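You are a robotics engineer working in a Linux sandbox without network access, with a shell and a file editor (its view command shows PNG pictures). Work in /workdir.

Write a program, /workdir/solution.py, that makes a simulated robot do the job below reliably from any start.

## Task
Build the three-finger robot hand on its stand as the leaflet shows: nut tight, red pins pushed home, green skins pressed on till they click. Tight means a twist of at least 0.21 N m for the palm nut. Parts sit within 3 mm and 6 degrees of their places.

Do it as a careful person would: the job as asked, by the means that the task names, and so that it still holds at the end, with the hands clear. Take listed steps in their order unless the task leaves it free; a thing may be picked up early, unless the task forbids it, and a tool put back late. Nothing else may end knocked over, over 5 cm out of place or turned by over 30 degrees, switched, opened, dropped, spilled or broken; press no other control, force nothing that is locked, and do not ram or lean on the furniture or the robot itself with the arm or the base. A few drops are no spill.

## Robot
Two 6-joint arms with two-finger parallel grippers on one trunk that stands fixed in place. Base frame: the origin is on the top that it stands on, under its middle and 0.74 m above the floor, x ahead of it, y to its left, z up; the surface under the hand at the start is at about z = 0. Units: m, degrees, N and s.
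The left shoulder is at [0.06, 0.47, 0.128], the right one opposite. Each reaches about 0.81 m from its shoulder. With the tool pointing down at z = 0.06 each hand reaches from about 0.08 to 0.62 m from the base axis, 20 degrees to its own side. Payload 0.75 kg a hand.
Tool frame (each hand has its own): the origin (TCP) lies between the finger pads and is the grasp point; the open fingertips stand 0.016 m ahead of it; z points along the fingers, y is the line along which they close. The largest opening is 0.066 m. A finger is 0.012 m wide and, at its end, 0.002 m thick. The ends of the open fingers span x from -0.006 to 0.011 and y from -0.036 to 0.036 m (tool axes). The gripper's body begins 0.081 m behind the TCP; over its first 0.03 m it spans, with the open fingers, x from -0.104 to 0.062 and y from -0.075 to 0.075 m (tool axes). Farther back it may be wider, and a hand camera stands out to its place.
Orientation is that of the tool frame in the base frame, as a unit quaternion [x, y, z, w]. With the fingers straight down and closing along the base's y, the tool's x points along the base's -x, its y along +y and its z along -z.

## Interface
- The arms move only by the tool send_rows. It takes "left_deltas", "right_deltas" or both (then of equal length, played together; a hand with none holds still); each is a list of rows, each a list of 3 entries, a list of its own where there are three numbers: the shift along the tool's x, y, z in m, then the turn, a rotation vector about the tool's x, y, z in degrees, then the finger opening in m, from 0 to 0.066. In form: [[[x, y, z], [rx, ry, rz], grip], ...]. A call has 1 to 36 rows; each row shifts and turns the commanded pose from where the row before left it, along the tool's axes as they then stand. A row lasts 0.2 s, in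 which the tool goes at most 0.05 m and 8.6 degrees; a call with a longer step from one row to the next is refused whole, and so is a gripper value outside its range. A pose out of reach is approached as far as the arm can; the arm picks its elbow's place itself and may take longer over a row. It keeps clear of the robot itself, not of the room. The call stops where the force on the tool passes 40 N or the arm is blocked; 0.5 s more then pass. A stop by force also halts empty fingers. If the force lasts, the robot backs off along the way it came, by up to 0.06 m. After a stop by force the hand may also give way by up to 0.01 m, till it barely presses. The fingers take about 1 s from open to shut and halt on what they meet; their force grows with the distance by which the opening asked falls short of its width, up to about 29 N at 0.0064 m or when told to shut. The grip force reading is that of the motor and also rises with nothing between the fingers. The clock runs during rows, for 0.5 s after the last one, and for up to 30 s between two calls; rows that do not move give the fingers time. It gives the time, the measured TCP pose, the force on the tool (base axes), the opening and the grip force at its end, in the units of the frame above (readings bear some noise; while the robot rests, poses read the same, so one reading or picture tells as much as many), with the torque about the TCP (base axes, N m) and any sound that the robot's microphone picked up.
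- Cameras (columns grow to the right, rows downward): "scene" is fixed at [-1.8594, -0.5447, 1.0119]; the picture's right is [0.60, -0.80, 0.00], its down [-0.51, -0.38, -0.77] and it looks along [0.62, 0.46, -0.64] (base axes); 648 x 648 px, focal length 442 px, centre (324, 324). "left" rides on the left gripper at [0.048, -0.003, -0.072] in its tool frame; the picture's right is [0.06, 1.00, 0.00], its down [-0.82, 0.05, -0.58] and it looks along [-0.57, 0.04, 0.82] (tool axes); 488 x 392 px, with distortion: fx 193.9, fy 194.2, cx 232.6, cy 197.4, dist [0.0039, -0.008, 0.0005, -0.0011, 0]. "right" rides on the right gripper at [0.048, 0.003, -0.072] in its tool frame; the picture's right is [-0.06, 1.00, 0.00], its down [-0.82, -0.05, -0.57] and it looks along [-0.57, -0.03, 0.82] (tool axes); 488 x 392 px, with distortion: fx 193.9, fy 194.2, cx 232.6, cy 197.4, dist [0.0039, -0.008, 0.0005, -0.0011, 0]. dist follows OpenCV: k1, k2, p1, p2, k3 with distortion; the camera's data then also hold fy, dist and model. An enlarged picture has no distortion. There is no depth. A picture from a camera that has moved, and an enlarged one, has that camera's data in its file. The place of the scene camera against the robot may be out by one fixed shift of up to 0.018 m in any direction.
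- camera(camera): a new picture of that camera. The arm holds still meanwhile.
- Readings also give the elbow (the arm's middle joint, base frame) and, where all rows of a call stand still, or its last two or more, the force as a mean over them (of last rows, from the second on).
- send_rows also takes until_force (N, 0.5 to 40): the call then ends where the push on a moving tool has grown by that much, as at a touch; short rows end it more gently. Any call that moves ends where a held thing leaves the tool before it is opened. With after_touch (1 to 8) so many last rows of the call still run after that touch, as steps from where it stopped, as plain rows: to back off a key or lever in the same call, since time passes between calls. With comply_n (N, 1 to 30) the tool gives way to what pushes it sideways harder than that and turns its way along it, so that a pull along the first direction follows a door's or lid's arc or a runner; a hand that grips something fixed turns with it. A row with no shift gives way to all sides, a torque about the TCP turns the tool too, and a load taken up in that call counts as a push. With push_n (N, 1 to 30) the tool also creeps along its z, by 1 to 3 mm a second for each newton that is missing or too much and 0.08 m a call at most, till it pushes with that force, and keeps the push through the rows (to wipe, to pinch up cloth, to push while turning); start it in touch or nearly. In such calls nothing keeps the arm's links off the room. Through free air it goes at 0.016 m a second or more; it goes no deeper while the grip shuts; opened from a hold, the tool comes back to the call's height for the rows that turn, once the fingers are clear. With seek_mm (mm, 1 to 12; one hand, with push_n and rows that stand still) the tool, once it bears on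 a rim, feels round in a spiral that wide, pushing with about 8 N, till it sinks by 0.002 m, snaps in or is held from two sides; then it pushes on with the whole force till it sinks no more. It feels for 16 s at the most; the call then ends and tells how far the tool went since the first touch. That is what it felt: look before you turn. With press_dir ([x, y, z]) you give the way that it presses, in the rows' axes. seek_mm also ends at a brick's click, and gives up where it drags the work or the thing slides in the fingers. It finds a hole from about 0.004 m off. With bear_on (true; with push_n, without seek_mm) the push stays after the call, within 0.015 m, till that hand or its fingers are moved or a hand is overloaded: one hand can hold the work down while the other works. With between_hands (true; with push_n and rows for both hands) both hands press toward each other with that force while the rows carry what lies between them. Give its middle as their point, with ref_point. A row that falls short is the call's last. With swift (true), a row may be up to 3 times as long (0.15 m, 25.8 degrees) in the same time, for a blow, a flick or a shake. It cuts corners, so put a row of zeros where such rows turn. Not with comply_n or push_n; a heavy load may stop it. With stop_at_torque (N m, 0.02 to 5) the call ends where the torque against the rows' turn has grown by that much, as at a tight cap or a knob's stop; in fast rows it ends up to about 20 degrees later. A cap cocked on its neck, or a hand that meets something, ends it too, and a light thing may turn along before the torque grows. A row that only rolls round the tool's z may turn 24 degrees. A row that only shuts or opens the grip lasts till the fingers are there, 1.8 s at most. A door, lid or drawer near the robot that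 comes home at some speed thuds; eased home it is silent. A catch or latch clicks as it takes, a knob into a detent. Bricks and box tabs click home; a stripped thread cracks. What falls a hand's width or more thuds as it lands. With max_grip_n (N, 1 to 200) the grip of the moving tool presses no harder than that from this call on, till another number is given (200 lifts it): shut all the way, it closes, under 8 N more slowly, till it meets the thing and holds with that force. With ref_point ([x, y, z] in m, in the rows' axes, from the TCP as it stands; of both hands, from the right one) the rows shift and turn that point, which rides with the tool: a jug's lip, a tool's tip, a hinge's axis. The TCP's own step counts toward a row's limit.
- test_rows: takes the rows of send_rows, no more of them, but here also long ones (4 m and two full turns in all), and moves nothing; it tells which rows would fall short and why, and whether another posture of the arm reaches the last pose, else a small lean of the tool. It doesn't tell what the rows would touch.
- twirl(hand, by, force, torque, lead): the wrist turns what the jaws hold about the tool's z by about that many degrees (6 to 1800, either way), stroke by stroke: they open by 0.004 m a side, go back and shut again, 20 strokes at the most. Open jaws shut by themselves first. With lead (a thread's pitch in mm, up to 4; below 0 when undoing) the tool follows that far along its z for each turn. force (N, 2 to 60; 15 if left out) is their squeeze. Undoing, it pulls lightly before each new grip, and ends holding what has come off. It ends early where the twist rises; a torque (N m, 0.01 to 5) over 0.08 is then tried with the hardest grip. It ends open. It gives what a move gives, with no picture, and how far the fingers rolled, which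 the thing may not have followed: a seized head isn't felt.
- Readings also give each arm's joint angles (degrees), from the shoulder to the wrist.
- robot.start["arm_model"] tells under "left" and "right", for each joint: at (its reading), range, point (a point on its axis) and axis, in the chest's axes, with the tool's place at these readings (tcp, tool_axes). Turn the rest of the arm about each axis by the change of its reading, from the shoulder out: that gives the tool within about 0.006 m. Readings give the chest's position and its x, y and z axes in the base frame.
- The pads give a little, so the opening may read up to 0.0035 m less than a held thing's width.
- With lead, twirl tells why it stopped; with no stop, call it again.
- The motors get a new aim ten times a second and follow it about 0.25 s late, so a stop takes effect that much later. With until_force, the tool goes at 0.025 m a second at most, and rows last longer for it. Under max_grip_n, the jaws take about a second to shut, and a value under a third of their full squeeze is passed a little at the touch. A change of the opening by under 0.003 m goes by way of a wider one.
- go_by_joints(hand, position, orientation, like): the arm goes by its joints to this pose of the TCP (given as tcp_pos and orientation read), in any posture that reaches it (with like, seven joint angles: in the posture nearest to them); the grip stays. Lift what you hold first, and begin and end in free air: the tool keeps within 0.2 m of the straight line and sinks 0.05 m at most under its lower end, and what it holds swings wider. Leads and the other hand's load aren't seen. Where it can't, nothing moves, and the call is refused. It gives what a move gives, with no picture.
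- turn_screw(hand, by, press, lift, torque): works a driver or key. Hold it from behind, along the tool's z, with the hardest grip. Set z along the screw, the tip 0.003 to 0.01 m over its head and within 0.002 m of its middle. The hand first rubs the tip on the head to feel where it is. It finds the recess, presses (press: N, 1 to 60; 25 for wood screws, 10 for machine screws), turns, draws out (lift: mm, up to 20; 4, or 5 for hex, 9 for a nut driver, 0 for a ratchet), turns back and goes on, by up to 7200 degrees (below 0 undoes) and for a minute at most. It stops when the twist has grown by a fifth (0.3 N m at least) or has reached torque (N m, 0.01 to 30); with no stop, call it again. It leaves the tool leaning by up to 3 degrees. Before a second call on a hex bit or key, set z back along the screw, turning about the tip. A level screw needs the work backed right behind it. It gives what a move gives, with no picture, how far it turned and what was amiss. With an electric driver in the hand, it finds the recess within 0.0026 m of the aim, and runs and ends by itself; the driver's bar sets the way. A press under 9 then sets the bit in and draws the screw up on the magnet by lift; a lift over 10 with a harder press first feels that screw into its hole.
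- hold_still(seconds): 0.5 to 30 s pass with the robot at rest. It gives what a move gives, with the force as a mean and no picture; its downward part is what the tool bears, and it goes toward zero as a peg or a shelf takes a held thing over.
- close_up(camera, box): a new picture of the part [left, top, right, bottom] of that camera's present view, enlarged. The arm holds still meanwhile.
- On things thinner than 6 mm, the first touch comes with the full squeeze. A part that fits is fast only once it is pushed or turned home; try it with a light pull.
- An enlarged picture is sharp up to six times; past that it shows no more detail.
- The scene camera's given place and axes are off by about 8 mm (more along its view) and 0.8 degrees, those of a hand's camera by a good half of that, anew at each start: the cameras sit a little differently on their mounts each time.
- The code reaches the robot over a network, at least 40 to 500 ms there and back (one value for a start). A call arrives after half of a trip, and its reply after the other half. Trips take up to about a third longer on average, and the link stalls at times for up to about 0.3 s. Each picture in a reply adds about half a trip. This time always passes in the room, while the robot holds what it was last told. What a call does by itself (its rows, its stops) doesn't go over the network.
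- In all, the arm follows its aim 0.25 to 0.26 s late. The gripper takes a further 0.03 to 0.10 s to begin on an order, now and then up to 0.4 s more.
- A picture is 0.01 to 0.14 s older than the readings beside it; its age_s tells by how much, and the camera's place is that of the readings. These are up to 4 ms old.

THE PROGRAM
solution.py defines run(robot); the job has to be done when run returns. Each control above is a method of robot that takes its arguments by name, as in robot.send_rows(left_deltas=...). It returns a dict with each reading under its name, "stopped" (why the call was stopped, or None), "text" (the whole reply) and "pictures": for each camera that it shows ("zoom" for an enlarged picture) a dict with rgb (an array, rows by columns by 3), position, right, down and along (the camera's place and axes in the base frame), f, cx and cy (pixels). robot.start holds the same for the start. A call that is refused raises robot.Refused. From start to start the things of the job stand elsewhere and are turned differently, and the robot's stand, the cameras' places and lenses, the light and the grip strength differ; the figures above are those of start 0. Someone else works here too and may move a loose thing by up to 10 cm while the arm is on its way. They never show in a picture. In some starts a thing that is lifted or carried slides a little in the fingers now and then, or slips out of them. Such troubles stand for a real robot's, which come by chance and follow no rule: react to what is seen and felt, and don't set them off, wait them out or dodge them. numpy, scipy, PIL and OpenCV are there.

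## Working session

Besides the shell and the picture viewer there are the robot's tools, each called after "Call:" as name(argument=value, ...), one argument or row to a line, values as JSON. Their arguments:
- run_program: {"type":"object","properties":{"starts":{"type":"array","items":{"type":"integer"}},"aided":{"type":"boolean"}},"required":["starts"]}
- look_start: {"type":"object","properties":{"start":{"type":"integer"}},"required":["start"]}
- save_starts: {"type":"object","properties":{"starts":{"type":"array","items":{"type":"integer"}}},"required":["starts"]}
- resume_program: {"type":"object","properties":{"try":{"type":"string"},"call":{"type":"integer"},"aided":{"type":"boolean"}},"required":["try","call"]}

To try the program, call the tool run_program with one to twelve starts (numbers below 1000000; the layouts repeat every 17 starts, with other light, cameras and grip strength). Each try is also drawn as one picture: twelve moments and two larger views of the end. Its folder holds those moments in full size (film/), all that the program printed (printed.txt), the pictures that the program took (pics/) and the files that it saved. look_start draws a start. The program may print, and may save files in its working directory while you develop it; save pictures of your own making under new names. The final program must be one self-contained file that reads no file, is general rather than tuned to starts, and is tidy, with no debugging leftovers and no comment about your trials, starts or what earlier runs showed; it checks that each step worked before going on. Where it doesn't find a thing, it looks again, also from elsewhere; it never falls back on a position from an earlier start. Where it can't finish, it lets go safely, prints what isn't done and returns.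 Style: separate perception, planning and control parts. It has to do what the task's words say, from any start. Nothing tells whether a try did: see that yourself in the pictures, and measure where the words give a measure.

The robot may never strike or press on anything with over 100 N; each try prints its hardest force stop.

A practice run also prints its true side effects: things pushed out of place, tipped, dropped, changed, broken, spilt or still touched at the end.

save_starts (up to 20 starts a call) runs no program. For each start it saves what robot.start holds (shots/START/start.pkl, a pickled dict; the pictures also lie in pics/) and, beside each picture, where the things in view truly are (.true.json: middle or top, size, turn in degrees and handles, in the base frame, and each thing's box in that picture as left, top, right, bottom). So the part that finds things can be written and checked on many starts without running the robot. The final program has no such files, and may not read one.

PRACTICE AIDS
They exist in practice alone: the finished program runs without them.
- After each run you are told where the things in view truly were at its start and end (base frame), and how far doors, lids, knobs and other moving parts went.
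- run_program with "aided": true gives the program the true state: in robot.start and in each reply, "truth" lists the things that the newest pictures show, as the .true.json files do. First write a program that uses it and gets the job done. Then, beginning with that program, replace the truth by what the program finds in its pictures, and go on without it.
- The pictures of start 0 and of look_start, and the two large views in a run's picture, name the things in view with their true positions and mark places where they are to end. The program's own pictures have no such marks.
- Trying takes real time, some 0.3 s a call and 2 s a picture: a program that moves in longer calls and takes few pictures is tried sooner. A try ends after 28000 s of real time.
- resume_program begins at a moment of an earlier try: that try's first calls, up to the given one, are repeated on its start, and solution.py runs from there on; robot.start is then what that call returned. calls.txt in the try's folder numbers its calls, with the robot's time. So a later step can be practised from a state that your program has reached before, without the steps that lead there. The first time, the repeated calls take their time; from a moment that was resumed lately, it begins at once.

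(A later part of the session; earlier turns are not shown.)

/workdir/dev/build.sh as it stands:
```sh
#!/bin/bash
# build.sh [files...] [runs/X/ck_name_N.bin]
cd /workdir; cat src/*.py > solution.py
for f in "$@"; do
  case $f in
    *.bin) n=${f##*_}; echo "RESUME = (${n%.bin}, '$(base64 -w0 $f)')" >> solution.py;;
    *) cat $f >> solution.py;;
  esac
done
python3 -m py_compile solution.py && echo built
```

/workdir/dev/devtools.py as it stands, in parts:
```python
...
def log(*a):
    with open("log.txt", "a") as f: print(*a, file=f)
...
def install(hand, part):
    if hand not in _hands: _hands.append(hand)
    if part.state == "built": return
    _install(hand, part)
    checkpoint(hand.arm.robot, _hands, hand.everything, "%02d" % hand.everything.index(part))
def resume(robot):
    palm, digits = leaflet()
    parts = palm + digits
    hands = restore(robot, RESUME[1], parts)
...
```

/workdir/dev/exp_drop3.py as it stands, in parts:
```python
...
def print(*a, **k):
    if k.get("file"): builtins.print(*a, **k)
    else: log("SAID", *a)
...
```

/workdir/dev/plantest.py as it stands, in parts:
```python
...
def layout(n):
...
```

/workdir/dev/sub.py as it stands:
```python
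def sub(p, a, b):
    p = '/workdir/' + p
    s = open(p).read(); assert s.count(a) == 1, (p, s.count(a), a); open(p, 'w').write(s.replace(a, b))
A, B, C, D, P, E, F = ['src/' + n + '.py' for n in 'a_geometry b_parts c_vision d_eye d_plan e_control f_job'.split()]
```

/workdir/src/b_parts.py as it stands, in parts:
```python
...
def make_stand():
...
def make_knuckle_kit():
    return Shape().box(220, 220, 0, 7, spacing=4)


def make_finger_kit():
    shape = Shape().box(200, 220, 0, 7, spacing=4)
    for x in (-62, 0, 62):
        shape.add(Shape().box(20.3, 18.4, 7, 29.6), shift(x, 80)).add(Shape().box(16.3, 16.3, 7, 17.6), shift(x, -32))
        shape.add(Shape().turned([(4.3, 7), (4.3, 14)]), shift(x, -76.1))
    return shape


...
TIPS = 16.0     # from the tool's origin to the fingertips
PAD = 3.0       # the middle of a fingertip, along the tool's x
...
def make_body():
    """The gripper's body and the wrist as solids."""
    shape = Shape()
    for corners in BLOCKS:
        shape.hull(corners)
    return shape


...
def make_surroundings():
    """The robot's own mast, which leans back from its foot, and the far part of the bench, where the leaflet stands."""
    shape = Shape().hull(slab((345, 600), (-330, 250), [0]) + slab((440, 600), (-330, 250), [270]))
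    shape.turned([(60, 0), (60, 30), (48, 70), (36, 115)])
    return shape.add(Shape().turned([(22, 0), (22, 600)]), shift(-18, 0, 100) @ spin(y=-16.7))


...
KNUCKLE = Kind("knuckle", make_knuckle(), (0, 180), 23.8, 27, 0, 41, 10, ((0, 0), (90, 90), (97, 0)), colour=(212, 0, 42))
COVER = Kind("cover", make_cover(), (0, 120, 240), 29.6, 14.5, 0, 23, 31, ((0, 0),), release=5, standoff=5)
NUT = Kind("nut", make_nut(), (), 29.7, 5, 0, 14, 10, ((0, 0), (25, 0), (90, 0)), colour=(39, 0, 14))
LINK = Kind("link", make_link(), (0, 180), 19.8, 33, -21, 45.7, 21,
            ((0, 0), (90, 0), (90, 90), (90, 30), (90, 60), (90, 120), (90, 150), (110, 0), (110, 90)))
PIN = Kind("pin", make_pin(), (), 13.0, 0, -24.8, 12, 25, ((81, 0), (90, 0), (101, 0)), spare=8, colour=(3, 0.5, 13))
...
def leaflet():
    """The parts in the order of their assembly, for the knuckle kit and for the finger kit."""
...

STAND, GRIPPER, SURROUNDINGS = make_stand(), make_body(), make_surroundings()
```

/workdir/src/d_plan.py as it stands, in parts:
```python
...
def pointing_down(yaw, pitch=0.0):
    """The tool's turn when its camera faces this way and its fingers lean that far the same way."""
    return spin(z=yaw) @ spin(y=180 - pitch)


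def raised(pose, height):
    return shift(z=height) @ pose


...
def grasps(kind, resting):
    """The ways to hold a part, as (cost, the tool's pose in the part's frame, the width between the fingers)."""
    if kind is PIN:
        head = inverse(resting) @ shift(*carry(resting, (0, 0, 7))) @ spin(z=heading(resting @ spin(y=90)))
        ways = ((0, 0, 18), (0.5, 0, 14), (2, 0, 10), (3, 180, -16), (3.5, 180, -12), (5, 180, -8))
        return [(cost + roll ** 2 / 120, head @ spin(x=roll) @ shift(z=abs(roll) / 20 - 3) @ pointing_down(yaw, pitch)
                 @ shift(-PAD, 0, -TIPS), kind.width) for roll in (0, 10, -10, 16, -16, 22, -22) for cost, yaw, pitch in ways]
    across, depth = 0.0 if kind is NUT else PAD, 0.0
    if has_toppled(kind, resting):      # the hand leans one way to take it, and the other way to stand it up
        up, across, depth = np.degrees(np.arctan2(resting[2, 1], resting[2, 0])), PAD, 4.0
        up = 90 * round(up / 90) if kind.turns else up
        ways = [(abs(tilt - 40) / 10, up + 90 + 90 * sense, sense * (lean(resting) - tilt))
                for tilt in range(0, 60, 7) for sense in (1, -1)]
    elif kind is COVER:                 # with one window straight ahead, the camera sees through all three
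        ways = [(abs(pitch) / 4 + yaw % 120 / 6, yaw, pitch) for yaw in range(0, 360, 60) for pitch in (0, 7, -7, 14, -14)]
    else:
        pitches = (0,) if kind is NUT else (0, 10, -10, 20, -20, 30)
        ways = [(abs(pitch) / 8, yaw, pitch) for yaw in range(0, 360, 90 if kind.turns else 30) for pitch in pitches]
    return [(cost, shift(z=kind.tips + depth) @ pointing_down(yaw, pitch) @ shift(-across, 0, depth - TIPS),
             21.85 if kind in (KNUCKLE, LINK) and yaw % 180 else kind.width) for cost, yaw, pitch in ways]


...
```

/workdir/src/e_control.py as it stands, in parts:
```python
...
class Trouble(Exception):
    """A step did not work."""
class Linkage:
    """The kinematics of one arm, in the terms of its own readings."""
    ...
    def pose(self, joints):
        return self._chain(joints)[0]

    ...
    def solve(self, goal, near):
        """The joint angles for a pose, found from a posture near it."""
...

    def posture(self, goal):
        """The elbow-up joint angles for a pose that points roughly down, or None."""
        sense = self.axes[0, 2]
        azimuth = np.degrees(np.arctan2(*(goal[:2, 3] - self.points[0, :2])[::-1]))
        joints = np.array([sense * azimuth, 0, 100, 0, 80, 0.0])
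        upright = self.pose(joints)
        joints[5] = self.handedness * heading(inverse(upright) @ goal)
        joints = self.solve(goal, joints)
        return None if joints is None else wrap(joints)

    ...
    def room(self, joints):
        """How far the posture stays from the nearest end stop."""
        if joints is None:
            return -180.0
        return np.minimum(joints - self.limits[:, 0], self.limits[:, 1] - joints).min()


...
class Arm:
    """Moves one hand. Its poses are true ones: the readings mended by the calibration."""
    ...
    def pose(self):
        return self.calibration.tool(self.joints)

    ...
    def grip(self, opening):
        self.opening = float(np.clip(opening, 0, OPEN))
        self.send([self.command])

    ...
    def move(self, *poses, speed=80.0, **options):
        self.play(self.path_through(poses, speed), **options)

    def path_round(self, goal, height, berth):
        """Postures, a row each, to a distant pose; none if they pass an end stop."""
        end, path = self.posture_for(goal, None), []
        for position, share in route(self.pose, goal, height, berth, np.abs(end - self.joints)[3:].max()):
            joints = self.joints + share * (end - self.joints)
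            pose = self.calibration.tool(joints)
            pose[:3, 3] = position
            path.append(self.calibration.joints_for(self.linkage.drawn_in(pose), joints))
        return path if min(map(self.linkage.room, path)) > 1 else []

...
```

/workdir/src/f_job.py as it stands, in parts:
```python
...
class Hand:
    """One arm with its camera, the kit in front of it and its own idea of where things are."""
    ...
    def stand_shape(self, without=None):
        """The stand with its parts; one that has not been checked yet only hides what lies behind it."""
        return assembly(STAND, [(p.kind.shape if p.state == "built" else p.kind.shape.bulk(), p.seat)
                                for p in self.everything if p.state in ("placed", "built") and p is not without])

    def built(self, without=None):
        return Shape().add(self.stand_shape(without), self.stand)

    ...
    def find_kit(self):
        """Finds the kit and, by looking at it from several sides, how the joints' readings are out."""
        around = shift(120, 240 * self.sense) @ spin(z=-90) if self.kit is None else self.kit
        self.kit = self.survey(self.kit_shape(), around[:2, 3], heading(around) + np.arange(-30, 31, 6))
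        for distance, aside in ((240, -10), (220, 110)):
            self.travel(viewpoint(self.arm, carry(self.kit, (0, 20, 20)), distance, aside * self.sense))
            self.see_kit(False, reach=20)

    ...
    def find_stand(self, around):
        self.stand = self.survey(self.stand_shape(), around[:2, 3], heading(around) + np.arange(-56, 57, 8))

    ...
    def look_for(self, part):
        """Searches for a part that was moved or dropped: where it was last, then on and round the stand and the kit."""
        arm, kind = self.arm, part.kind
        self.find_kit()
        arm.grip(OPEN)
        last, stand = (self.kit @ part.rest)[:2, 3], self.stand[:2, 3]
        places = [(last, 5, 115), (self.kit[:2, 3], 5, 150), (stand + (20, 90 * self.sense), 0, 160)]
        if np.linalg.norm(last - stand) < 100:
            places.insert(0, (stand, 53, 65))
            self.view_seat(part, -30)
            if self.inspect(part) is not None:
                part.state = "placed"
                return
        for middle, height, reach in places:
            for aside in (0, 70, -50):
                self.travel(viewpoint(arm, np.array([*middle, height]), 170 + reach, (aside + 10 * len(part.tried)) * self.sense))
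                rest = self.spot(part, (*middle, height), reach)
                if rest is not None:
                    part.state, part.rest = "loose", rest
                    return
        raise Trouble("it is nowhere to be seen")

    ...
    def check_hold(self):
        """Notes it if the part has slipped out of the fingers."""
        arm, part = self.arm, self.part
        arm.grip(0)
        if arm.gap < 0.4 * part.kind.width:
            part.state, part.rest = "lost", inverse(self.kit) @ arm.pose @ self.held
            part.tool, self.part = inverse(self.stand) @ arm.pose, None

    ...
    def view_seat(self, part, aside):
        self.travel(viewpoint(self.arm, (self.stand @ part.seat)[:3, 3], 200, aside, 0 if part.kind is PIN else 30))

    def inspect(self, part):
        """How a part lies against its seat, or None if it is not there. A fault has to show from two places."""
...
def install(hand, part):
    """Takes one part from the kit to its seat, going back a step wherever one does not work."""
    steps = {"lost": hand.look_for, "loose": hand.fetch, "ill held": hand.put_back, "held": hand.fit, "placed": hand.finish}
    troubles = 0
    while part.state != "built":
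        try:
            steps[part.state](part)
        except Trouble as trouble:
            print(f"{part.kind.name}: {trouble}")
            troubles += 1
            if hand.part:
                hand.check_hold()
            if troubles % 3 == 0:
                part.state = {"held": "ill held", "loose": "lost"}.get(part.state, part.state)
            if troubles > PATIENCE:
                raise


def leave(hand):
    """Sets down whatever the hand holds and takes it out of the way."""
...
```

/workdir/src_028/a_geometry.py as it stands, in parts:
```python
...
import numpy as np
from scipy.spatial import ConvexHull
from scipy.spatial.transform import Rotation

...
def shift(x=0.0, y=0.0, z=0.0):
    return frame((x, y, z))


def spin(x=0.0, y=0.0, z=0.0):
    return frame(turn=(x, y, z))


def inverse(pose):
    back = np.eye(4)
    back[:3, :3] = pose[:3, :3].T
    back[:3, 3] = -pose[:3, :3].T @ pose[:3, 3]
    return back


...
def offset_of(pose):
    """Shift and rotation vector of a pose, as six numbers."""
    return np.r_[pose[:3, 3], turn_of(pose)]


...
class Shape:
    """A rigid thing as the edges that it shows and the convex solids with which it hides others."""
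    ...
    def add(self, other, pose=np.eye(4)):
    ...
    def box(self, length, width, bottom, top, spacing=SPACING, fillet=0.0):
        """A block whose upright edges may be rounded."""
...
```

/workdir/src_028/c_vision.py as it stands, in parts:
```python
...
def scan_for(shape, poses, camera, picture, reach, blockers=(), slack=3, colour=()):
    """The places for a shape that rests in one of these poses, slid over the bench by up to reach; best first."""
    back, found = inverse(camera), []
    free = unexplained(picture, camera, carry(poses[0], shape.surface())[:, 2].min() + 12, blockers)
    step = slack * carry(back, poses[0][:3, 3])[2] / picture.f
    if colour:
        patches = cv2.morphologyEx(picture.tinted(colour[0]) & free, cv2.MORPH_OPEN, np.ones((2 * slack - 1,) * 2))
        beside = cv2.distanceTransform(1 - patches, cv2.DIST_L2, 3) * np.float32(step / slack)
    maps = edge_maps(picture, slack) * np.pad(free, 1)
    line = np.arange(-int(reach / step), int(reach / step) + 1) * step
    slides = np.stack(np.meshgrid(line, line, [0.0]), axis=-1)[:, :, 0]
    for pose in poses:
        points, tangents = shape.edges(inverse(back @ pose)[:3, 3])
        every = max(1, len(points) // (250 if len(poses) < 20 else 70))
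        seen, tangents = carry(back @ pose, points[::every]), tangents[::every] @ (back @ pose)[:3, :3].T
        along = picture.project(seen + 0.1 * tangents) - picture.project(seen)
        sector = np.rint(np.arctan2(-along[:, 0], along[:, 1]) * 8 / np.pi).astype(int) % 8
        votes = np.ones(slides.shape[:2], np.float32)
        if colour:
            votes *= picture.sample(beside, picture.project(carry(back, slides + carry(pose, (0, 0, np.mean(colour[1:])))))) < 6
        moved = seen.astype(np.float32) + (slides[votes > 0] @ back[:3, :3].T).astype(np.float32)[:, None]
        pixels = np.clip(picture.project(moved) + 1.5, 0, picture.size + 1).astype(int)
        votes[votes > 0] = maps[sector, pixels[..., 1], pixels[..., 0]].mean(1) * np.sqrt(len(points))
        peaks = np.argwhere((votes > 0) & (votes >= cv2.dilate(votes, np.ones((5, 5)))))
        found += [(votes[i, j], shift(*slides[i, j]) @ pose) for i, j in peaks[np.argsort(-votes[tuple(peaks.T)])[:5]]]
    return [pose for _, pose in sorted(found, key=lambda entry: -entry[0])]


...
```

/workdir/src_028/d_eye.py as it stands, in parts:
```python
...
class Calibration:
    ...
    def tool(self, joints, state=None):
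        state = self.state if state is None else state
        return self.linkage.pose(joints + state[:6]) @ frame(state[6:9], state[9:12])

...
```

View /tmp/m.png

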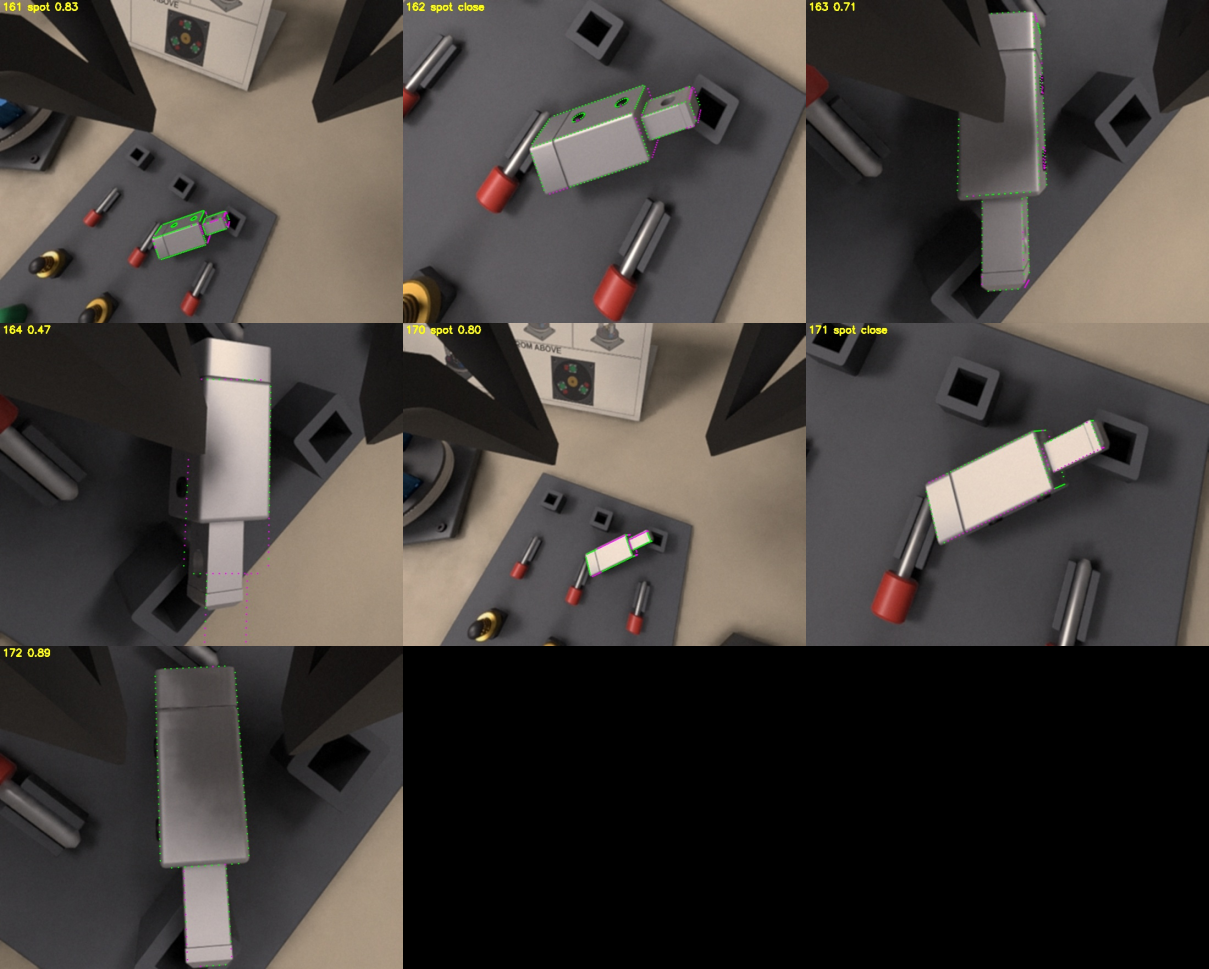

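```bash
cd /workdir && python3 - <<'EOF'
import sys; sys.path.insert(0,'dev')
from sub import *
sub(A, "from scipy.spatial import ConvexHull\n", "from scipy.optimize import least_squares\nfrom scipy.spatial import ConvexHull\n")
sub(E, '''    def posture(self, goal):''', '''    def within_stops(self, joints):
        """The posture itself, or else one short of the end stops with the same place for the tool, turned a little."""
        low, high = self.limits[:, 0] + 2, self.limits[:, 1] - 2
        if self.room(joints) >= 2:
            return joints
        back = inverse(self.pose(joints))
        return least_squares(lambda other: offset_of(back @ self.pose(other)) * (5, 5, 5, 1, 1, 1),
                             np.clip(joints, low, high), bounds=(low, high), max_nfev=30).x

    def posture(self, goal):''')
sub(E, '''        """Postures, a row each, to a distant pose; none if they pass an end stop."""''', '''        """Postures, a row each, to a distant pose; none if they would pass an end stop by much."""''')
sub(E, "        return path if min(map(self.linkage.room, path)) > 1 else []", "        return list(map(self.linkage.within_stops, path)) if min(map(self.linkage.room, path)) > -25 else []")
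sub(B, "STAND, GRIPPER, SURROUNDINGS = make_stand(), make_body(), make_surroundings()",
       "STAND, GRIPPER, SURROUNDINGS = make_stand(), make_body(), make_surroundings()\nPLATE = Shape().box(130, 130, 4, 14, spacing=3)     # the stand's foot, whose edges are too blunt to aim by")
sub(F, "        return Shape().add(self.stand_shape(without), self.stand)", "        return Shape().add(self.stand_shape(without).add(PLATE), self.stand)")
sub(C, "cv2.distanceTransform(1 - patches, cv2.DIST_L2, 3) * np.float32(step / slack)", "np.minimum(cv2.distanceTransform(1 - patches, cv2.DIST_L2, 3), 1000) * np.float32(step / slack)")
sub(F, """            places.insert(0, (stand, 53, 65))
            self.view_seat(part, -30)
            if self.inspect(part) is not None:
                part.state = "placed"
                return
""", """            places.insert(0, (stand, 81 if kind is COVER else 53, 65))
            with suppress(Trouble):
                self.view_seat(part, -30)
                if self.inspect(part) is not None:
                    part.state = "placed"
                    return
""")
sub(P, "    across, depth = 0.0 if kind is NUT else PAD, 0.0\n", "    across, depth, lower = 0.0 if kind is NUT else PAD, 0.0, [0]\n")
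sub(P, "        up = 90 * round(up / 90) if kind.turns else up\n", "        if kind.turns:\n            up, lower = 90 * round(up / 90), [0, 11, 22][:2 + (kind is LINK)]\n")
sub(P, """    return [(cost, shift(z=kind.tips + depth) @ pointing_down(yaw, pitch) @ shift(-across, 0, depth - TIPS),
             21.85 if kind in (KNUCKLE, LINK) and yaw % 180 else kind.width) for cost, yaw, pitch in ways]""",
"""    return [(cost + down / 5, shift(z=kind.tips + depth - down) @ pointing_down(yaw, pitch) @ shift(-across, 0, depth - TIPS),
             21.85 if kind in (KNUCKLE, LINK) and yaw % 180 else kind.width) for cost, yaw, pitch in ways for down in lower]""")
EOF
cat > /tmp/a.py <<'EOF'
import sys; sys.path.insert(0,'/workdir/dev')
from lib import *
from plantest import layout
import time
r,st,A,Bk=layout(166%17)
arm=Arm(r,'right')
arm.joints=np.array([58.58,47.16,67.06,12.83,109.03,-164.75])
arm.joints=arm.linkage.solve(raised(arm.pose,50),arm.joints)
goal=shift(220,-330,260)@pointing_down(40)
t=time.time(); p=arm.path_round(goal,200,165); print(time.time()-t)
for j in p[:12]: print(j, arm.calibration.tool(j)[:3,3])
EOF
python3 /tmp/a.py
```

```text
0.18360376358032227
[  58.58   42.01   63.52   13.69  117.5  -162.58] [ 232.02 -107.44   89.63]
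[  58.58   40.79   61.62   14.11  120.52 -161.72] [ 232.02 -107.44  110.62]
[  58.54   39.25   59.06   14.77  124.   -160.53] [ 232.02 -107.45  137.05]
[  58.22   35.68   58.72   15.57  124.   -159.47] [ 232.   -107.47  163.46]
[  57.91   33.04   58.1    16.34  124.   -158.53] [ 231.99 -107.48  184.42]
[  57.65   31.2    57.44   17.    124.   -157.77] [ 231.98 -107.49  199.93]
[  57.38   30.53   58.25   16.37  124.   -154.36] [ 233.53 -111.79  201.32]
[  57.1    29.85   59.09   15.74  124.   -150.86] [ 235.04 -116.24  202.73]
[  56.8    29.13   59.97   15.12  124.   -147.21] [ 236.52 -120.91  204.19]
[  56.47   28.37   60.91   14.48  124.   -143.35] [ 237.99 -125.9   205.73]
[  56.12   27.55   61.92   13.82  124.   -139.22] [ 239.45 -131.28  207.37]
[  55.73   26.67   63.02   13.14  124.   -134.79] [ 240.89 -137.1   209.13]
```

```bash
cd /workdir
cat > dev/exp_drop4.py <<'EOF'

_fetch, _fit = Hand.fetch, Hand.fit
PLAN = {}
def fit(hand, part):
    i = hand.everything.index(part)
    if not PLAN.get(i): return _fit(hand, part)
    if getattr(part, "dropped", 0):
        log("RESULT", part.kind.name + ":ok", "%.0fs" % (hand.arm.reply["clock"] - part.t0)); OUT.append(part.kind.name[0] + "+"); part.dropped = 0
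    if part.rest is not part.slot:
        part.state = "ill held"; return
    PLAN[i] -= 1; rng = PLAN["rng"]; arm = hand.arm
    tilt = rng.uniform(0, 5 if part.kind is COVER else 10); a = rng.uniform(0, 6.28)
    arm.move(shift(*rng.normal(0, 2, 2), rng.uniform(-30, -15)) @ arm.pose @ spin(tilt * np.cos(a), tilt * np.sin(a)))
    arm.grip(arm.gap + rng.uniform(4, 12))
    try: arm.move(raised(arm.pose, 20))
    except Trouble: pass
    log("DROP", part.kind.name, "lift", "tilt %.0f" % tilt)
    hand.check_hold()
    for e in arm.robot.camera(camera="scene").get("truth", []):
        if part.kind.name in e["name"] and "kit" not in e["name"]: log("  TRUE", e["name"], np.array(e["centre"]) * 1000, e.get("yaw"), e.get("tilt"))
    part.dropped, part.t0, part.tried = 1, arm.reply["clock"], []
    log("SAID x: DROP")
Hand.fit = fit
import builtins
OUT = []
def print(*a, **k):
    if k.get("file"): builtins.print(*a, **k)
    else: log("SAID", *a)
def main(robot):
    rng = PLAN["rng"] = np.random.default_rng(int(robot.start["pictures"]["left"]["rgb"].sum()))
    PLAN.update({int(rng.integers(3)): 2, 3: 1, 4: 2, 5: 2, 6: 2, 7: 2})
    palm, digits = leaflet(); parts, stand = palm + digits, shift(175, -35)
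    for side, board, share in (("left", make_knuckle_kit(), palm), ("right", make_finger_kit(), digits)):
        hand = Hand(robot, side, board, share, parts)
        hand.find_kit(); hand.find_stand(stand)
        for part in share[:4 if side == "right" else 5]:
            needs = part.onto + ([digits[share.index(part) - 3]] if part.kind is PIN else [palm[3]] if part.kind is NUT else [])
            if any(p.state != "built" for p in needs): continue
            part.t0 = hand.arm.reply["clock"]
            try: install(hand, part)
            except Trouble: leave(hand)
            if getattr(part, "dropped", 0) or part.state != "built":
                OUT.append(part.kind.name[0] + ("+" if part.state == "built" else "FAIL"))
                log("RESULT", part.kind.name + (":ok" if part.state == "built" else ":FAIL"), "%.0fs" % (hand.arm.reply["clock"] - part.t0))
        stand = hand.stand
        leave(hand)
    builtins.print(*OUT)
PATIENCE = 8
EOF
dev/build.sh dev/devtools.py dev/exp_drop4.py; python3 dev/plantest.py 3 7 2>&1 | cut -c1-260
```

```text
built
3 [ 126. -266.] kn0/0 kn0/0 kn0/0(10) co0/0 nu0/0 li0/0 li0/0(10) li0/0 pi0/6(8) pi0/3(14) pi1/1(17,7)C1 co0/0 co0/0(10) co0/0(10) sk0/0 sk0/0(10) sk0/0(10) 28s
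7 [ 118. -265.] kn0/1(19) kn0/0 kn0/0(10) co0/2 nu0/1 li0/0 li0/1(10) li0/0 pi0/4(8) pi0/0(18) pi2/1(17,6)C1 co0/0 co0/0(10) co0/0(10) sk0/0 sk0/0(10) sk0/0(10) 29s
```

```bash
cd /workdir && python3 - <<'EOF'
import sys; sys.path.insert(0,'dev')
from sub import *
sub(F, """    troubles = 0
    while part.state != "built":
        try:
            steps[part.state](part)
        except Trouble as trouble:""", """    troubles = 0
    for _ in range(3 * PATIENCE):
        try:
            steps[part.state](part)
        except Trouble as trouble:""")
sub(F, """            if troubles > PATIENCE:
                raise
""", """        if part.state == "built":
            return
        if troubles > PATIENCE:
            break
    raise Trouble(f"a {part.kind.name} could not be fitted")
""")
sub('dev/exp_drop4.py', """        part.state = "ill held"; return""", """        part.loops = getattr(part, "loops", 0) + 1
        if part.loops > 2: PLAN[i] = 0
        else: part.state = "ill held"
        return""")
EOF
dev/build.sh dev/devtools.py dev/exp_drop4.py
```

```text
built
```

Call:
run_program(
  starts=[174,175,176,177,178,179,180,181,182,183],
  aided=true,
)

```text
start 174: the program ran to its end; ended at 5631 s after 2169 calls; force stops 0; side effects: none; picture: runs/031_start174/film.png
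truly, at the start (base frame, m): palm stand middle [0.135, -0.04, 0.042], turned -92.0 degrees; palm cover middle [0.158, 0.248, 0.019], turned -98.0 degrees; knuckle middle [0.063, 0.289, 0.028], turned -98.0 degrees; finger link middle [0.179, -0.204, 0.042], turned -89.0 degrees; knuckle middle [0.054, 0.223, 0.028], turned -98.0 degrees; finger link middle [0.18, -0.266, 0.042], turned -89.0 degrees; sensor core middle [0.068, -0.267, 0.026], turned -89.0 degrees; knuckle middle [0.046, 0.158, 0.028], turned -98.0 degrees; finger link middle [0.181, -0.328, 0.042], turned -89.0 degrees; sensor core middle [0.069, -0.329, 0.026], turned -89.0 degrees; palm nut middle [0.161, 0.141, 0.014], turned -98.0 degrees; fingertip skin middle [0.023, -0.206, 0.02], turned -89.0 degrees; fingertip skin middle [0.024, -0.268, 0.02], turned -89.0 degrees; fingertip skin middle [0.025, -0.33, 0.02], turned -89.0 degrees; robot hand leaflet middle [0.462, -0.009, 0.133], turned -95.0 degrees; knuckle kit board middle [0.116, 0.215, 0.008], turned -98.0 degrees
truly, at the end (base frame, m): palm stand middle [0.135, -0.041, 0.042], turned -92.0 degrees; palm cover middle [0.135, -0.041, 0.062], turned -93.0 degrees; knuckle middle [0.173, -0.043, 0.061], turned 178.0 degrees; finger link middle [0.173, -0.043, 0.094], turned 178.0 degrees; hinge pin middle [0.174, -0.037, 0.07], turned 179.0 degrees; sensor core middle [0.067, -0.205, 0.026], turned -89.0 degrees; knuckle middle [0.117, -0.007, 0.061], turned -62.0 degrees; finger link middle [0.18, -0.266, 0.042], turned 90.0 degrees; hinge pin middle [0.123, -0.266, 0.014], turned -89.0 degrees; sensor core middle [0.068, -0.267, 0.026], turned -89.0 degrees; knuckle middle [0.115, -0.073, 0.061], turned -122.0 degrees; finger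 link middle [0.145, -0.338, 0.028], turned -63.0 degrees; hinge pin middle [0.124, -0.328, 0.014], turned -89.0 degrees; sensor core middle [0.069, -0.329, 0.026], turned -89.0 degrees; palm nut middle [0.135, -0.041, 0.08], turned 59.0 degrees; fingertip skin middle [0.023, -0.205, 0.02], turned -89.0 degrees
k+ k+ c+ n+ nFAIL l+ l+ l+ lFAIL l+ lFAIL

start 175: the program ran to its end; ended at 2654 s after 1289 calls; force stops 3, the hardest at 49 N; side effects: none; picture: runs/031_start175/film.png
truly, at the start (base frame, m): palm stand middle [0.192, -0.032, 0.042], turned -74.0 degrees; palm cover middle [0.147, 0.237, 0.019], turned -103.0 degrees; knuckle middle [0.056, 0.286, 0.028], turned -103.0 degrees; finger link middle [0.204, -0.201, 0.042], turned -88.0 degrees; knuckle middle [0.041, 0.222, 0.028], turned -103.0 degrees; finger link middle [0.206, -0.263, 0.042], turned -88.0 degrees; knuckle middle [0.027, 0.158, 0.028], turned -103.0 degrees; finger link middle [0.208, -0.325, 0.042], turned -88.0 degrees; palm nut middle [0.141, 0.13, 0.014], turned -103.0 degrees; fingertip skin middle [0.048, -0.207, 0.02], turned -88.0 degrees; fingertip skin middle [0.05, -0.269, 0.02], turned -88.0 degrees; backdrop cloth middle [0.324, 0.408, 0.02], its own corners [[0.223, 0.483, 0.005], [0.269, 0.387, 0.001], [0.374, 0.317, 0.001], [0.364, 0.528, 0.001]], 28% lying open; knuckle kit board middle [0.102, 0.209, 0.008], turned -103.0 degrees
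truly, at the end (base frame, m): palm stand middle [0.191, -0.031, 0.042], turned -76.0 degrees; palm cover middle [0.191, -0.031, 0.062], turned -76.0 degrees; knuckle middle [0.228, -0.022, 0.061], turned -166.0 degrees; finger link middle [0.228, -0.022, 0.094], turned -166.0 degrees; hinge pin middle [0.227, -0.017, 0.07], turned -165.0 degrees; sensor core middle [0.092, -0.205, 0.026], turned -88.0 degrees; knuckle middle [0.165, -0.004, 0.061], turned -46.0 degrees; finger link middle [0.165, -0.004, 0.094], turned 134.0 degrees; hinge pin middle [0.149, -0.265, 0.014], turned -88.0 degrees; sensor core middle [0.094, -0.267, 0.026], turned -88.0 degrees; knuckle middle [0.181, -0.068, 0.061], turned -106.0 degrees; finger link middle [0.181, -0.067, 0.094], turned -106.0 degrees; hinge pin middle [0.151, -0.327, 0.014], turned -88.0 degrees; sensor core middle [0.096, -0.329, 0.026], turned -88.0 degrees; palm nut middle [0.191, -0.031, 0.08], turned -56.0 degrees; fingertip skin middle [0.048, -0.207, 0.02], turned -88.0 degrees
k+ k+ c+ n+ n+ l+ l+ l+ l+ l+ l+

start 176: the program ran to its end; ended at 2300 s after 1011 calls; force stops 0; side effects: none; picture: runs/031_start176/film.png
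truly, at the start (base frame, m): palm stand middle [0.144, -0.023, 0.042], turned -89.0 degrees; palm cover middle [0.115, 0.269, 0.019], turned -76.0 degrees; knuckle middle [0.012, 0.273, 0.028], turned -76.0 degrees; finger link middle [0.229, -0.215, 0.042], turned -90.0 degrees; hinge pin middle [0.172, -0.215, 0.014], turned -90.0 degrees; sensor core middle [0.117, -0.215, 0.026], turned -90.0 degrees; knuckle middle [0.027, 0.209, 0.028], turned -76.0 degrees; finger link middle [0.229, -0.277, 0.042], turned -90.0 degrees; hinge pin middle [0.172, -0.277, 0.014], turned -90.0 degrees; sensor core middle [0.117, -0.277, 0.026], turned -90.0 degrees; knuckle middle [0.043, 0.145, 0.028], turned -76.0 degrees; finger link middle [0.228, -0.339, 0.042], turned -90.0 degrees; hinge pin middle [0.171, -0.339, 0.014], turned -90.0 degrees; sensor core middle [0.116, -0.339, 0.026], turned -90.0 degrees; palm nut middle [0.157, 0.17, 0.014], turned -76.0 degrees; backdrop cloth middle [0.324, 0.408, 0.02], its own corners [[0.223, 0.483, 0.005], [0.269, 0.387, 0.001], [0.374, 0.317, 0.001], [0.364, 0.528, 0.001]], 28% lying open
truly, at the end (base frame, m): palm stand middle [0.144, -0.024, 0.042], turned -89.0 degrees; palm cover middle [0.145, -0.024, 0.062], turned -89.0 degrees; knuckle middle [0.182, -0.023, 0.061], turned 1.0 degrees; finger link middle [0.182, -0.023, 0.094], turned -179.0 degrees; hinge pin middle [0.183, -0.018, 0.07], turned -180.0 degrees; sensor core middle [0.116, -0.215, 0.026], turned -91.0 degrees; knuckle middle [0.125, 0.008, 0.061], turned -59.0 degrees; finger link middle [0.124, 0.009, 0.094], turned 121.0 degrees; hinge pin middle [0.171, -0.278, 0.014], turned -91.0 degrees; sensor core middle [0.116, -0.277, 0.026], turned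 -91.0 degrees; knuckle middle [0.126, -0.057, 0.061], turned -119.0 degrees; finger link middle [0.194, -0.353, 0.028], turned 30.0 degrees; hinge pin middle [0.17, -0.339, 0.014], turned -92.0 degrees; sensor core middle [0.115, -0.339, 0.026], turned -90.0 degrees; palm nut middle [0.144, -0.024, 0.08], turned -151.0 degrees; fingertip skin middle [0.072, -0.215, 0.02], turned -91.0 degrees
k+ k+ c+ n+ n+ l+ l+ l+ l+ lFAIL

start 177: the program ran to its end; ended at 2773 s after 1197 calls; force stops 0; side effects: none; picture: runs/031_start177/film.png
truly, at the start (base frame, m): palm stand middle [0.208, -0.026, 0.042], turned -118.0 degrees; palm cover middle [0.11, 0.258, 0.019], turned -86.0 degrees; knuckle middle [0.008, 0.279, 0.028], turned -86.0 degrees; finger link middle [0.195, -0.199, 0.042], turned -87.0 degrees; knuckle middle [0.013, 0.213, 0.028], turned -86.0 degrees; finger link middle [0.198, -0.261, 0.042], turned -87.0 degrees; knuckle middle [0.017, 0.147, 0.028], turned -86.0 degrees; finger link middle [0.201, -0.323, 0.042], turned -87.0 degrees; palm nut middle [0.134, 0.153, 0.014], turned -86.0 degrees; fingertip skin middle [0.042, -0.269, 0.02], turned -87.0 degrees; backdrop cloth middle [0.324, 0.408, 0.02], its own corners [[0.223, 0.483, 0.005], [0.269, 0.387, 0.001], [0.374, 0.317, 0.001], [0.364, 0.528, 0.001]], 28% lying open; finger kit board middle [0.118, -0.265, 0.015], turned -87.0 degrees; robot hand leaflet middle [0.447, 0.052, 0.133], turned -90.0 degrees
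truly, at the end (base frame, m): palm stand middle [0.208, -0.027, 0.042], turned -119.0 degrees; palm cover middle [0.208, -0.028, 0.062], turned -119.0 degrees; knuckle middle [0.241, -0.046, 0.061], turned -29.0 degrees; finger link middle [0.241, -0.046, 0.094], turned -29.0 degrees; hinge pin middle [0.243, -0.041, 0.07], turned 150.0 degrees; sensor core middle [0.083, -0.207, 0.026], turned -88.0 degrees; knuckle middle [0.207, 0.01, 0.061], turned -89.0 degrees; finger link middle [0.208, 0.011, 0.094], turned 91.0 degrees; hinge pin middle [0.14, -0.266, 0.014], turned -88.0 degrees; sensor core middle [0.085, -0.268, 0.026], turned -88.0 degrees; knuckle middle [0.175, -0.047, 0.061], turned -149.0 degrees; finger link middle [0.175, -0.047, 0.094], turned -149.0 degrees; hinge pin middle [0.143, -0.328, 0.014], turned -88.0 degrees; sensor core middle [0.088, -0.33, 0.026], turned -88.0 degrees; palm nut middle [0.208, -0.027, 0.08], turned -101.0 degrees; fingertip skin middle [0.039, -0.208, 0.02], turned -88.0 degrees
k+ k+ c+ n+ n+ l+ l+ l+ lFAIL l+ l+

start 178: the program ran to its end; ended at 6994 s after 2484 calls; force stops 0; side effects: none; picture: runs/031_start178/film.png
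truly, at the start (base frame, m): palm stand middle [0.167, -0.01, 0.042], turned -83.0 degrees; palm cover middle [0.127, 0.263, 0.019], turned -89.0 degrees; knuckle middle [0.026, 0.289, 0.028], turned -89.0 degrees; finger link middle [0.191, -0.215, 0.042], turned -94.0 degrees; knuckle middle [0.027, 0.223, 0.028], turned -89.0 degrees; finger link middle [0.187, -0.277, 0.042], turned -94.0 degrees; knuckle middle [0.028, 0.157, 0.028], turned -89.0 degrees; finger link middle [0.183, -0.339, 0.042], turned -94.0 degrees; backdrop cloth middle [0.324, 0.408, 0.02], its own corners [[0.223, 0.483, 0.005], [0.269, 0.387, 0.001], [0.374, 0.317, 0.001], [0.364, 0.528, 0.001]], 28% lying open; finger kit board middle [0.107, -0.272, 0.015], turned -94.0 degrees; robot hand leaflet middle [0.483, -0.04, 0.133], turned -90.0 degrees
truly, at the end (base frame, m): palm stand middle [0.167, -0.011, 0.042], turned -83.0 degrees; palm cover middle [0.168, -0.011, 0.062], turned -84.0 degrees; knuckle middle [0.205, -0.007, 0.061], turned 7.0 degrees; finger link middle [0.205, -0.007, 0.094], turned -174.0 degrees; hinge pin middle [0.205, -0.002, 0.07], turned -174.0 degrees; sensor core middle [0.079, -0.209, 0.026], turned -94.0 degrees; knuckle middle [0.145, 0.019, 0.061], turned -53.0 degrees; finger link middle [0.259, -0.109, 0.011], turned -93.0 degrees; hinge pin middle [0.13, -0.274, 0.014], turned -94.0 degrees; sensor core middle [0.075, -0.271, 0.026], turned -94.0 degrees; knuckle middle [0.152, -0.046, 0.061], turned -114.0 degrees; finger link middle [0.152, -0.046, 0.094], turned 66.0 degrees; hinge pin middle [0.125, -0.336, 0.014], turned -94.0 degrees; sensor core middle [0.07, -0.333, 0.026], turned -94.0 degrees; palm nut middle [0.167, -0.011,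 0.08], turned -155.0 degrees; fingertip skin middle [0.035, -0.206, 0.02], turned -94.0 degrees
k+ k+ c+ n+ nFAIL l+ l+ l+ lFAIL l+ l+

start 179: the program ran to its end; ended at 6898 s after 2470 calls; force stops 0; side effects: none; picture: runs/031_start179/film.png
truly, at the start (base frame, m): palm stand middle [0.172, -0.01, 0.042], turned -111.0 degrees; palm cover middle [0.119, 0.259, 0.019], turned -94.0 degrees; knuckle middle [0.021, 0.294, 0.028], turned -94.0 degrees; finger link middle [0.213, -0.211, 0.042], turned -90.0 degrees; knuckle middle [0.016, 0.229, 0.028], turned -94.0 degrees; finger link middle [0.213, -0.273, 0.042], turned -90.0 degrees; knuckle middle [0.011, 0.163, 0.028], turned -94.0 degrees; finger link middle [0.213, -0.335, 0.042], turned -90.0 degrees; palm nut middle [0.128, 0.152, 0.014], turned -94.0 degrees; backdrop cloth middle [0.324, 0.408, 0.02], its own corners [[0.223, 0.483, 0.005], [0.269, 0.387, 0.001], [0.374, 0.317, 0.001], [0.364, 0.528, 0.001]], 28% lying open; finger kit board middle [0.133, -0.273, 0.015], turned -90.0 degrees
truly, at the end (base frame, m): palm stand middle [0.173, -0.011, 0.042], turned -111.0 degrees; palm cover middle [0.173, -0.011, 0.062], turned -112.0 degrees; knuckle middle [0.208, -0.025, 0.061], turned -21.0 degrees; finger link middle [0.207, -0.025, 0.094], turned -21.0 degrees; hinge pin middle [0.209, -0.02, 0.07], turned 158.0 degrees; sensor core middle [0.102, -0.212, 0.026], turned -90.0 degrees; knuckle middle [0.167, 0.027, 0.061], turned -82.0 degrees; finger link middle [0.213, -0.275, 0.042], turned -91.0 degrees; hinge pin middle [0.156, -0.274, 0.014], turned -90.0 degrees; sensor core middle [0.101, -0.274, 0.026], turned -90.0 degrees; knuckle middle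 [0.143, -0.034, 0.061], turned 38.0 degrees; finger link middle [0.143, -0.034, 0.094], turned 38.0 degrees; hinge pin middle [0.156, -0.336, 0.014], turned -90.0 degrees; sensor core middle [0.1, -0.336, 0.026], turned -90.0 degrees; palm nut middle [0.173, -0.01, 0.08], turned -163.0 degrees; fingertip skin middle [0.058, -0.212, 0.02], turned -91.0 degrees
k+ k+ c+ n+ nFAIL l+ l+ lFAIL l+

start 180: the program ran to its end; ended at 5229 s after 2034 calls; force stops 1, the hardest at 40 N; side effects: none; picture: runs/031_start180/film.png
truly, at the start (base frame, m): palm stand middle [0.177, -0.067, 0.042], turned -85.0 degrees; palm cover middle [0.138, 0.248, 0.019], turned -95.0 degrees; knuckle middle [0.041, 0.285, 0.028], turned -95.0 degrees; finger link middle [0.219, -0.199, 0.042], turned -86.0 degrees; hinge pin middle [0.162, -0.202, 0.014], turned -86.0 degrees; knuckle middle [0.035, 0.219, 0.028], turned -95.0 degrees; finger link middle [0.223, -0.261, 0.042], turned -86.0 degrees; hinge pin middle [0.166, -0.264, 0.014], turned -86.0 degrees; knuckle middle [0.029, 0.154, 0.028], turned -95.0 degrees; finger link middle [0.227, -0.323, 0.042], turned -86.0 degrees; hinge pin middle [0.17, -0.326, 0.014], turned -86.0 degrees; backdrop cloth middle [0.324, 0.408, 0.02], its own corners [[0.223, 0.483, 0.005], [0.269, 0.387, 0.001], [0.374, 0.317, 0.001], [0.364, 0.528, 0.001]], 28% lying open; finger kit board middle [0.143, -0.266, 0.015], turned -86.0 degrees; robot hand leaflet middle [0.449, 0.095, 0.133], turned -93.0 degrees
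truly, at the end (base frame, m): palm stand middle [0.177, -0.068, 0.042], turned -85.0 degrees; palm cover middle [0.178, -0.069, 0.062], turned 34.0 degrees; knuckle middle [0.215, -0.066, 0.061], turned -175.0 degrees; finger link middle [0.216, -0.065, 0.094], turned -175.0 degrees; hinge pin middle [0.216, -0.06, 0.07], turned -174.0 degrees; sensor core middle [0.108, -0.209, 0.026], turned -87.0 degrees; knuckle middle [0.156, -0.037, 0.061], turned -55.0 degrees; finger link middle [0.223, -0.265, 0.042], turned -87.0 degrees; hinge pin middle [0.166, -0.269, 0.014], turned -88.0 degrees; sensor core middle [0.111, -0.271, 0.026], turned -87.0 degrees; knuckle middle [0.161, -0.103, 0.061], turned -116.0 degrees; finger link middle [0.219, -0.356, 0.026], turned 90.0 degrees; hinge pin middle [0.169, -0.331, 0.014], turned -87.0 degrees; sensor core middle [0.114, -0.333, 0.026], turned -87.0 degrees; palm nut middle [0.178, -0.068, 0.08], turned 54.0 degrees; fingertip skin middle [0.064, -0.211, 0.02], turned -87.0 degrees
k+ k+ c+ n+ nFAIL l+ l+ l+ lFAIL l+ lFAIL

start 181: the program ran to its end; ended at 2292 s after 954 calls; force stops 0; side effects: none; picture: runs/031_start181/film.png
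truly, at the start (base frame, m): palm stand middle [0.148, -0.042, 0.042], turned -63.0 degrees; palm cover middle [0.135, 0.244, 0.019], turned -100.0 degrees; knuckle middle [0.041, 0.289, 0.028], turned -100.0 degrees; finger link middle [0.207, -0.206, 0.042], turned -92.0 degrees; hinge pin middle [0.15, -0.204, 0.014], turned -92.0 degrees; knuckle middle [0.03, 0.223, 0.028], turned -100.0 degrees; finger link middle [0.205, -0.268, 0.042], turned -92.0 degrees; hinge pin middle [0.148, -0.266, 0.014], turned -92.0 degrees; knuckle middle [0.019, 0.158, 0.028], turned -100.0 degrees; finger link middle [0.203, -0.33, 0.042], turned -92.0 degrees; hinge pin middle [0.146, -0.328, 0.014], turned -92.0 degrees; palm nut middle [0.134, 0.137, 0.014], turned -100.0 degrees; fingertip skin middle [0.049, -0.262, 0.02], turned -92.0 degrees; fingertip skin middle [0.047, -0.324, 0.02], turned -92.0 degrees; backdrop cloth middle [0.324, 0.408, 0.02], its own corners [[0.223, 0.483, 0.005], [0.269, 0.387, 0.001], [0.374, 0.317, 0.001], [0.364, 0.528, 0.001]], 28% lying open; finger kit board middle [0.125, -0.265, 0.015], turned -92.0 degrees
truly, at the end (base frame, m): palm stand middle [0.148, -0.042, 0.042], turned -63.0 degrees; palm cover middle [0.148, -0.042, 0.062], turned -64.0 degrees; knuckle middle [0.182, -0.026, 0.061], turned 27.0 degrees; finger link middle [0.182, -0.026, 0.094], turned 27.0 degrees; hinge pin middle [0.18, -0.021, 0.07], turned -154.0 degrees; sensor core middle [0.095, -0.202, 0.026], turned -92.0 degrees; knuckle middle [0.116, -0.021, 0.061], turned -33.0 degrees; finger link middle [0.116, -0.021, 0.094], turned -33.0 degrees; hinge pin middle [0.147, -0.266, 0.013], turned -89.0 degrees; sensor core middle [0.092, -0.264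, 0.026], turned -92.0 degrees; knuckle middle [0.146, -0.08, 0.061], turned -94.0 degrees; finger link middle [0.155, -0.372, 0.016], turned 144.0 degrees; hinge pin middle [0.145, -0.328, 0.014], turned -92.0 degrees; sensor core middle [0.09, -0.326, 0.026], turned -92.0 degrees; palm nut middle [0.148, -0.042, 0.08], turned 88.0 degrees; fingertip skin middle [0.051, -0.2, 0.02], turned -92.0 degrees
k+ k+ c+ n+ n+ l+ l+ l+ lFAIL

start 182: the program ran to its end; ended at 6434 s after 2588 calls; force stops 0; side effects: none; picture: runs/031_start182/film.png
truly, at the start (base frame, m): palm stand middle [0.158, -0.047, 0.042], turned -68.0 degrees; palm cover middle [0.133, 0.254, 0.019], turned -90.0 degrees; knuckle middle [0.033, 0.281, 0.028], turned -90.0 degrees; finger link middle [0.232, -0.206, 0.042], turned -90.0 degrees; hinge pin middle [0.175, -0.206, 0.014], turned -90.0 degrees; knuckle middle [0.033, 0.215, 0.028], turned -90.0 degrees; finger link middle [0.232, -0.268, 0.042], turned -90.0 degrees; hinge pin middle [0.175, -0.268, 0.014], turned -90.0 degrees; knuckle middle [0.033, 0.149, 0.028], turned -90.0 degrees; finger link middle [0.232, -0.33, 0.042], turned -90.0 degrees; hinge pin middle [0.175, -0.33, 0.014], turned -90.0 degrees; fingertip skin middle [0.076, -0.33, 0.02], turned -90.0 degrees; backdrop cloth middle [0.324, 0.408, 0.02], its own corners [[0.223, 0.483, 0.005], [0.269, 0.387, 0.001], [0.374, 0.317, 0.001], [0.364, 0.528, 0.001]], 28% lying open; finger kit board middle [0.152, -0.268, 0.015], turned -90.0 degrees; robot hand leaflet middle [0.459, -0.122, 0.133], turned -104.0 degrees
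truly, at the end (base frame, m): palm stand middle [0.159, -0.05, 0.042], turned -68.0 degrees; palm cover middle [0.159, -0.05, 0.062], turned -68.0 degrees; knuckle middle [0.194, -0.036, 0.061], turned -158.0 degrees; finger link middle [0.194, -0.036, 0.094], turned 22.0 degrees; hinge pin middle [0.193, -0.031, 0.07], turned -156.0 degrees; sensor core middle [0.12, -0.206, 0.026], turned -90.0 degrees; knuckle middle [0.129, -0.027, 0.061], turned -38.0 degrees; finger link middle [0.129, -0.026, 0.094], turned 142.0 degrees; hinge pin middle [0.175, -0.267, 0.014], turned -91.0 degrees; sensor core middle [0.12, -0.268, 0.026], turned -90.0 degrees; knuckle middle [0.153, -0.087, 0.061], turned -98.0 degrees; finger link middle [0.153, -0.087, 0.094], turned -98.0 degrees; hinge pin middle [0.176, -0.33, 0.014], turned -89.0 degrees; sensor core middle [0.121, -0.33, 0.026], turned -90.0 degrees; palm nut middle [0.159, -0.049, 0.08], turned 99.0 degrees; fingertip skin middle [0.076, -0.206, 0.02], turned -90.0 degrees
k+ k+ c+ n+ nFAIL l+ l+ l+ l+ l+

start 183: the program ran to its end; ended at 3295 s after 1208 calls; force stops 0; side effects: none; picture: runs/031_start183/film.png
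truly, at the start (base frame, m): palm stand middle [0.156, -0.021, 0.042], turned -122.0 degrees; palm cover middle [0.131, 0.256, 0.019], turned -91.0 degrees; knuckle middle [0.032, 0.286, 0.028], turned -91.0 degrees; finger link middle [0.171, -0.206, 0.042], turned -89.0 degrees; knuckle middle [0.03, 0.22, 0.028], turned -91.0 degrees; finger link middle [0.172, -0.268, 0.042], turned -89.0 degrees; hinge pin middle [0.115, -0.268, 0.014], turned -89.0 degrees; knuckle middle [0.029, 0.154, 0.028], turned -91.0 degrees; finger link middle [0.173, -0.33, 0.042], turned -89.0 degrees; hinge pin middle [0.116, -0.33, 0.014], turned -89.0 degrees; palm nut middle [0.146, 0.15, 0.014], turned -91.0 degrees; fingertip skin middle [0.016, -0.27, 0.02], turned -89.0 degrees; fingertip skin middle [0.017, -0.332, 0.02], turned -89.0 degrees; backdrop cloth middle [0.324, 0.408, 0.02], its own corners [[0.223, 0.483, 0.005], [0.269, 0.387, 0.001], [0.374, 0.317, 0.001], [0.364, 0.528, 0.001]], 28% lying open; finger kit board middle [0.092, -0.269, 0.015], turned -89.0 degrees; robot hand leaflet middle [0.448, -0.097, 0.133], turned -101.0 degrees
truly, at the end (base frame, m): palm stand middle [0.156, -0.021, 0.042], turned -122.0 degrees; palm cover middle [0.156, -0.022, 0.062], turned -123.0 degrees; knuckle middle [0.188, -0.042, 0.061], turned -32.0 degrees; finger link middle [0.188, -0.042, 0.094], turned 148.0 degrees; hinge pin middle [0.191, -0.038, 0.07], turned 147.0 degrees; sensor core middle [0.059, -0.207, 0.026], turned -89.0 degrees; knuckle middle [0.158, 0.016, 0.061], turned 87.0 degrees; finger link middle [0.158, 0.016, 0.094], turned -93.0 degrees; hinge pin middle [0.112, -0.269, 0.014], turned -90.0 degrees; sensor core middle [0.06, -0.269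, 0.026], turned -89.0 degrees; knuckle middle [0.122, -0.039, 0.061], turned -152.0 degrees; finger link middle [0.122, -0.039, 0.094], turned 28.0 degrees; hinge pin middle [0.115, -0.331, 0.014], turned -90.0 degrees; sensor core middle [0.06, -0.331, 0.026], turned -89.0 degrees; palm nut middle [0.156, -0.021, 0.08], turned -125.0 degrees; fingertip skin middle [0.015, -0.208, 0.02], turned -90.0 degrees
k+ k+ c+ n+ nFAIL l+ l+ l+ l+ l+ l+
```

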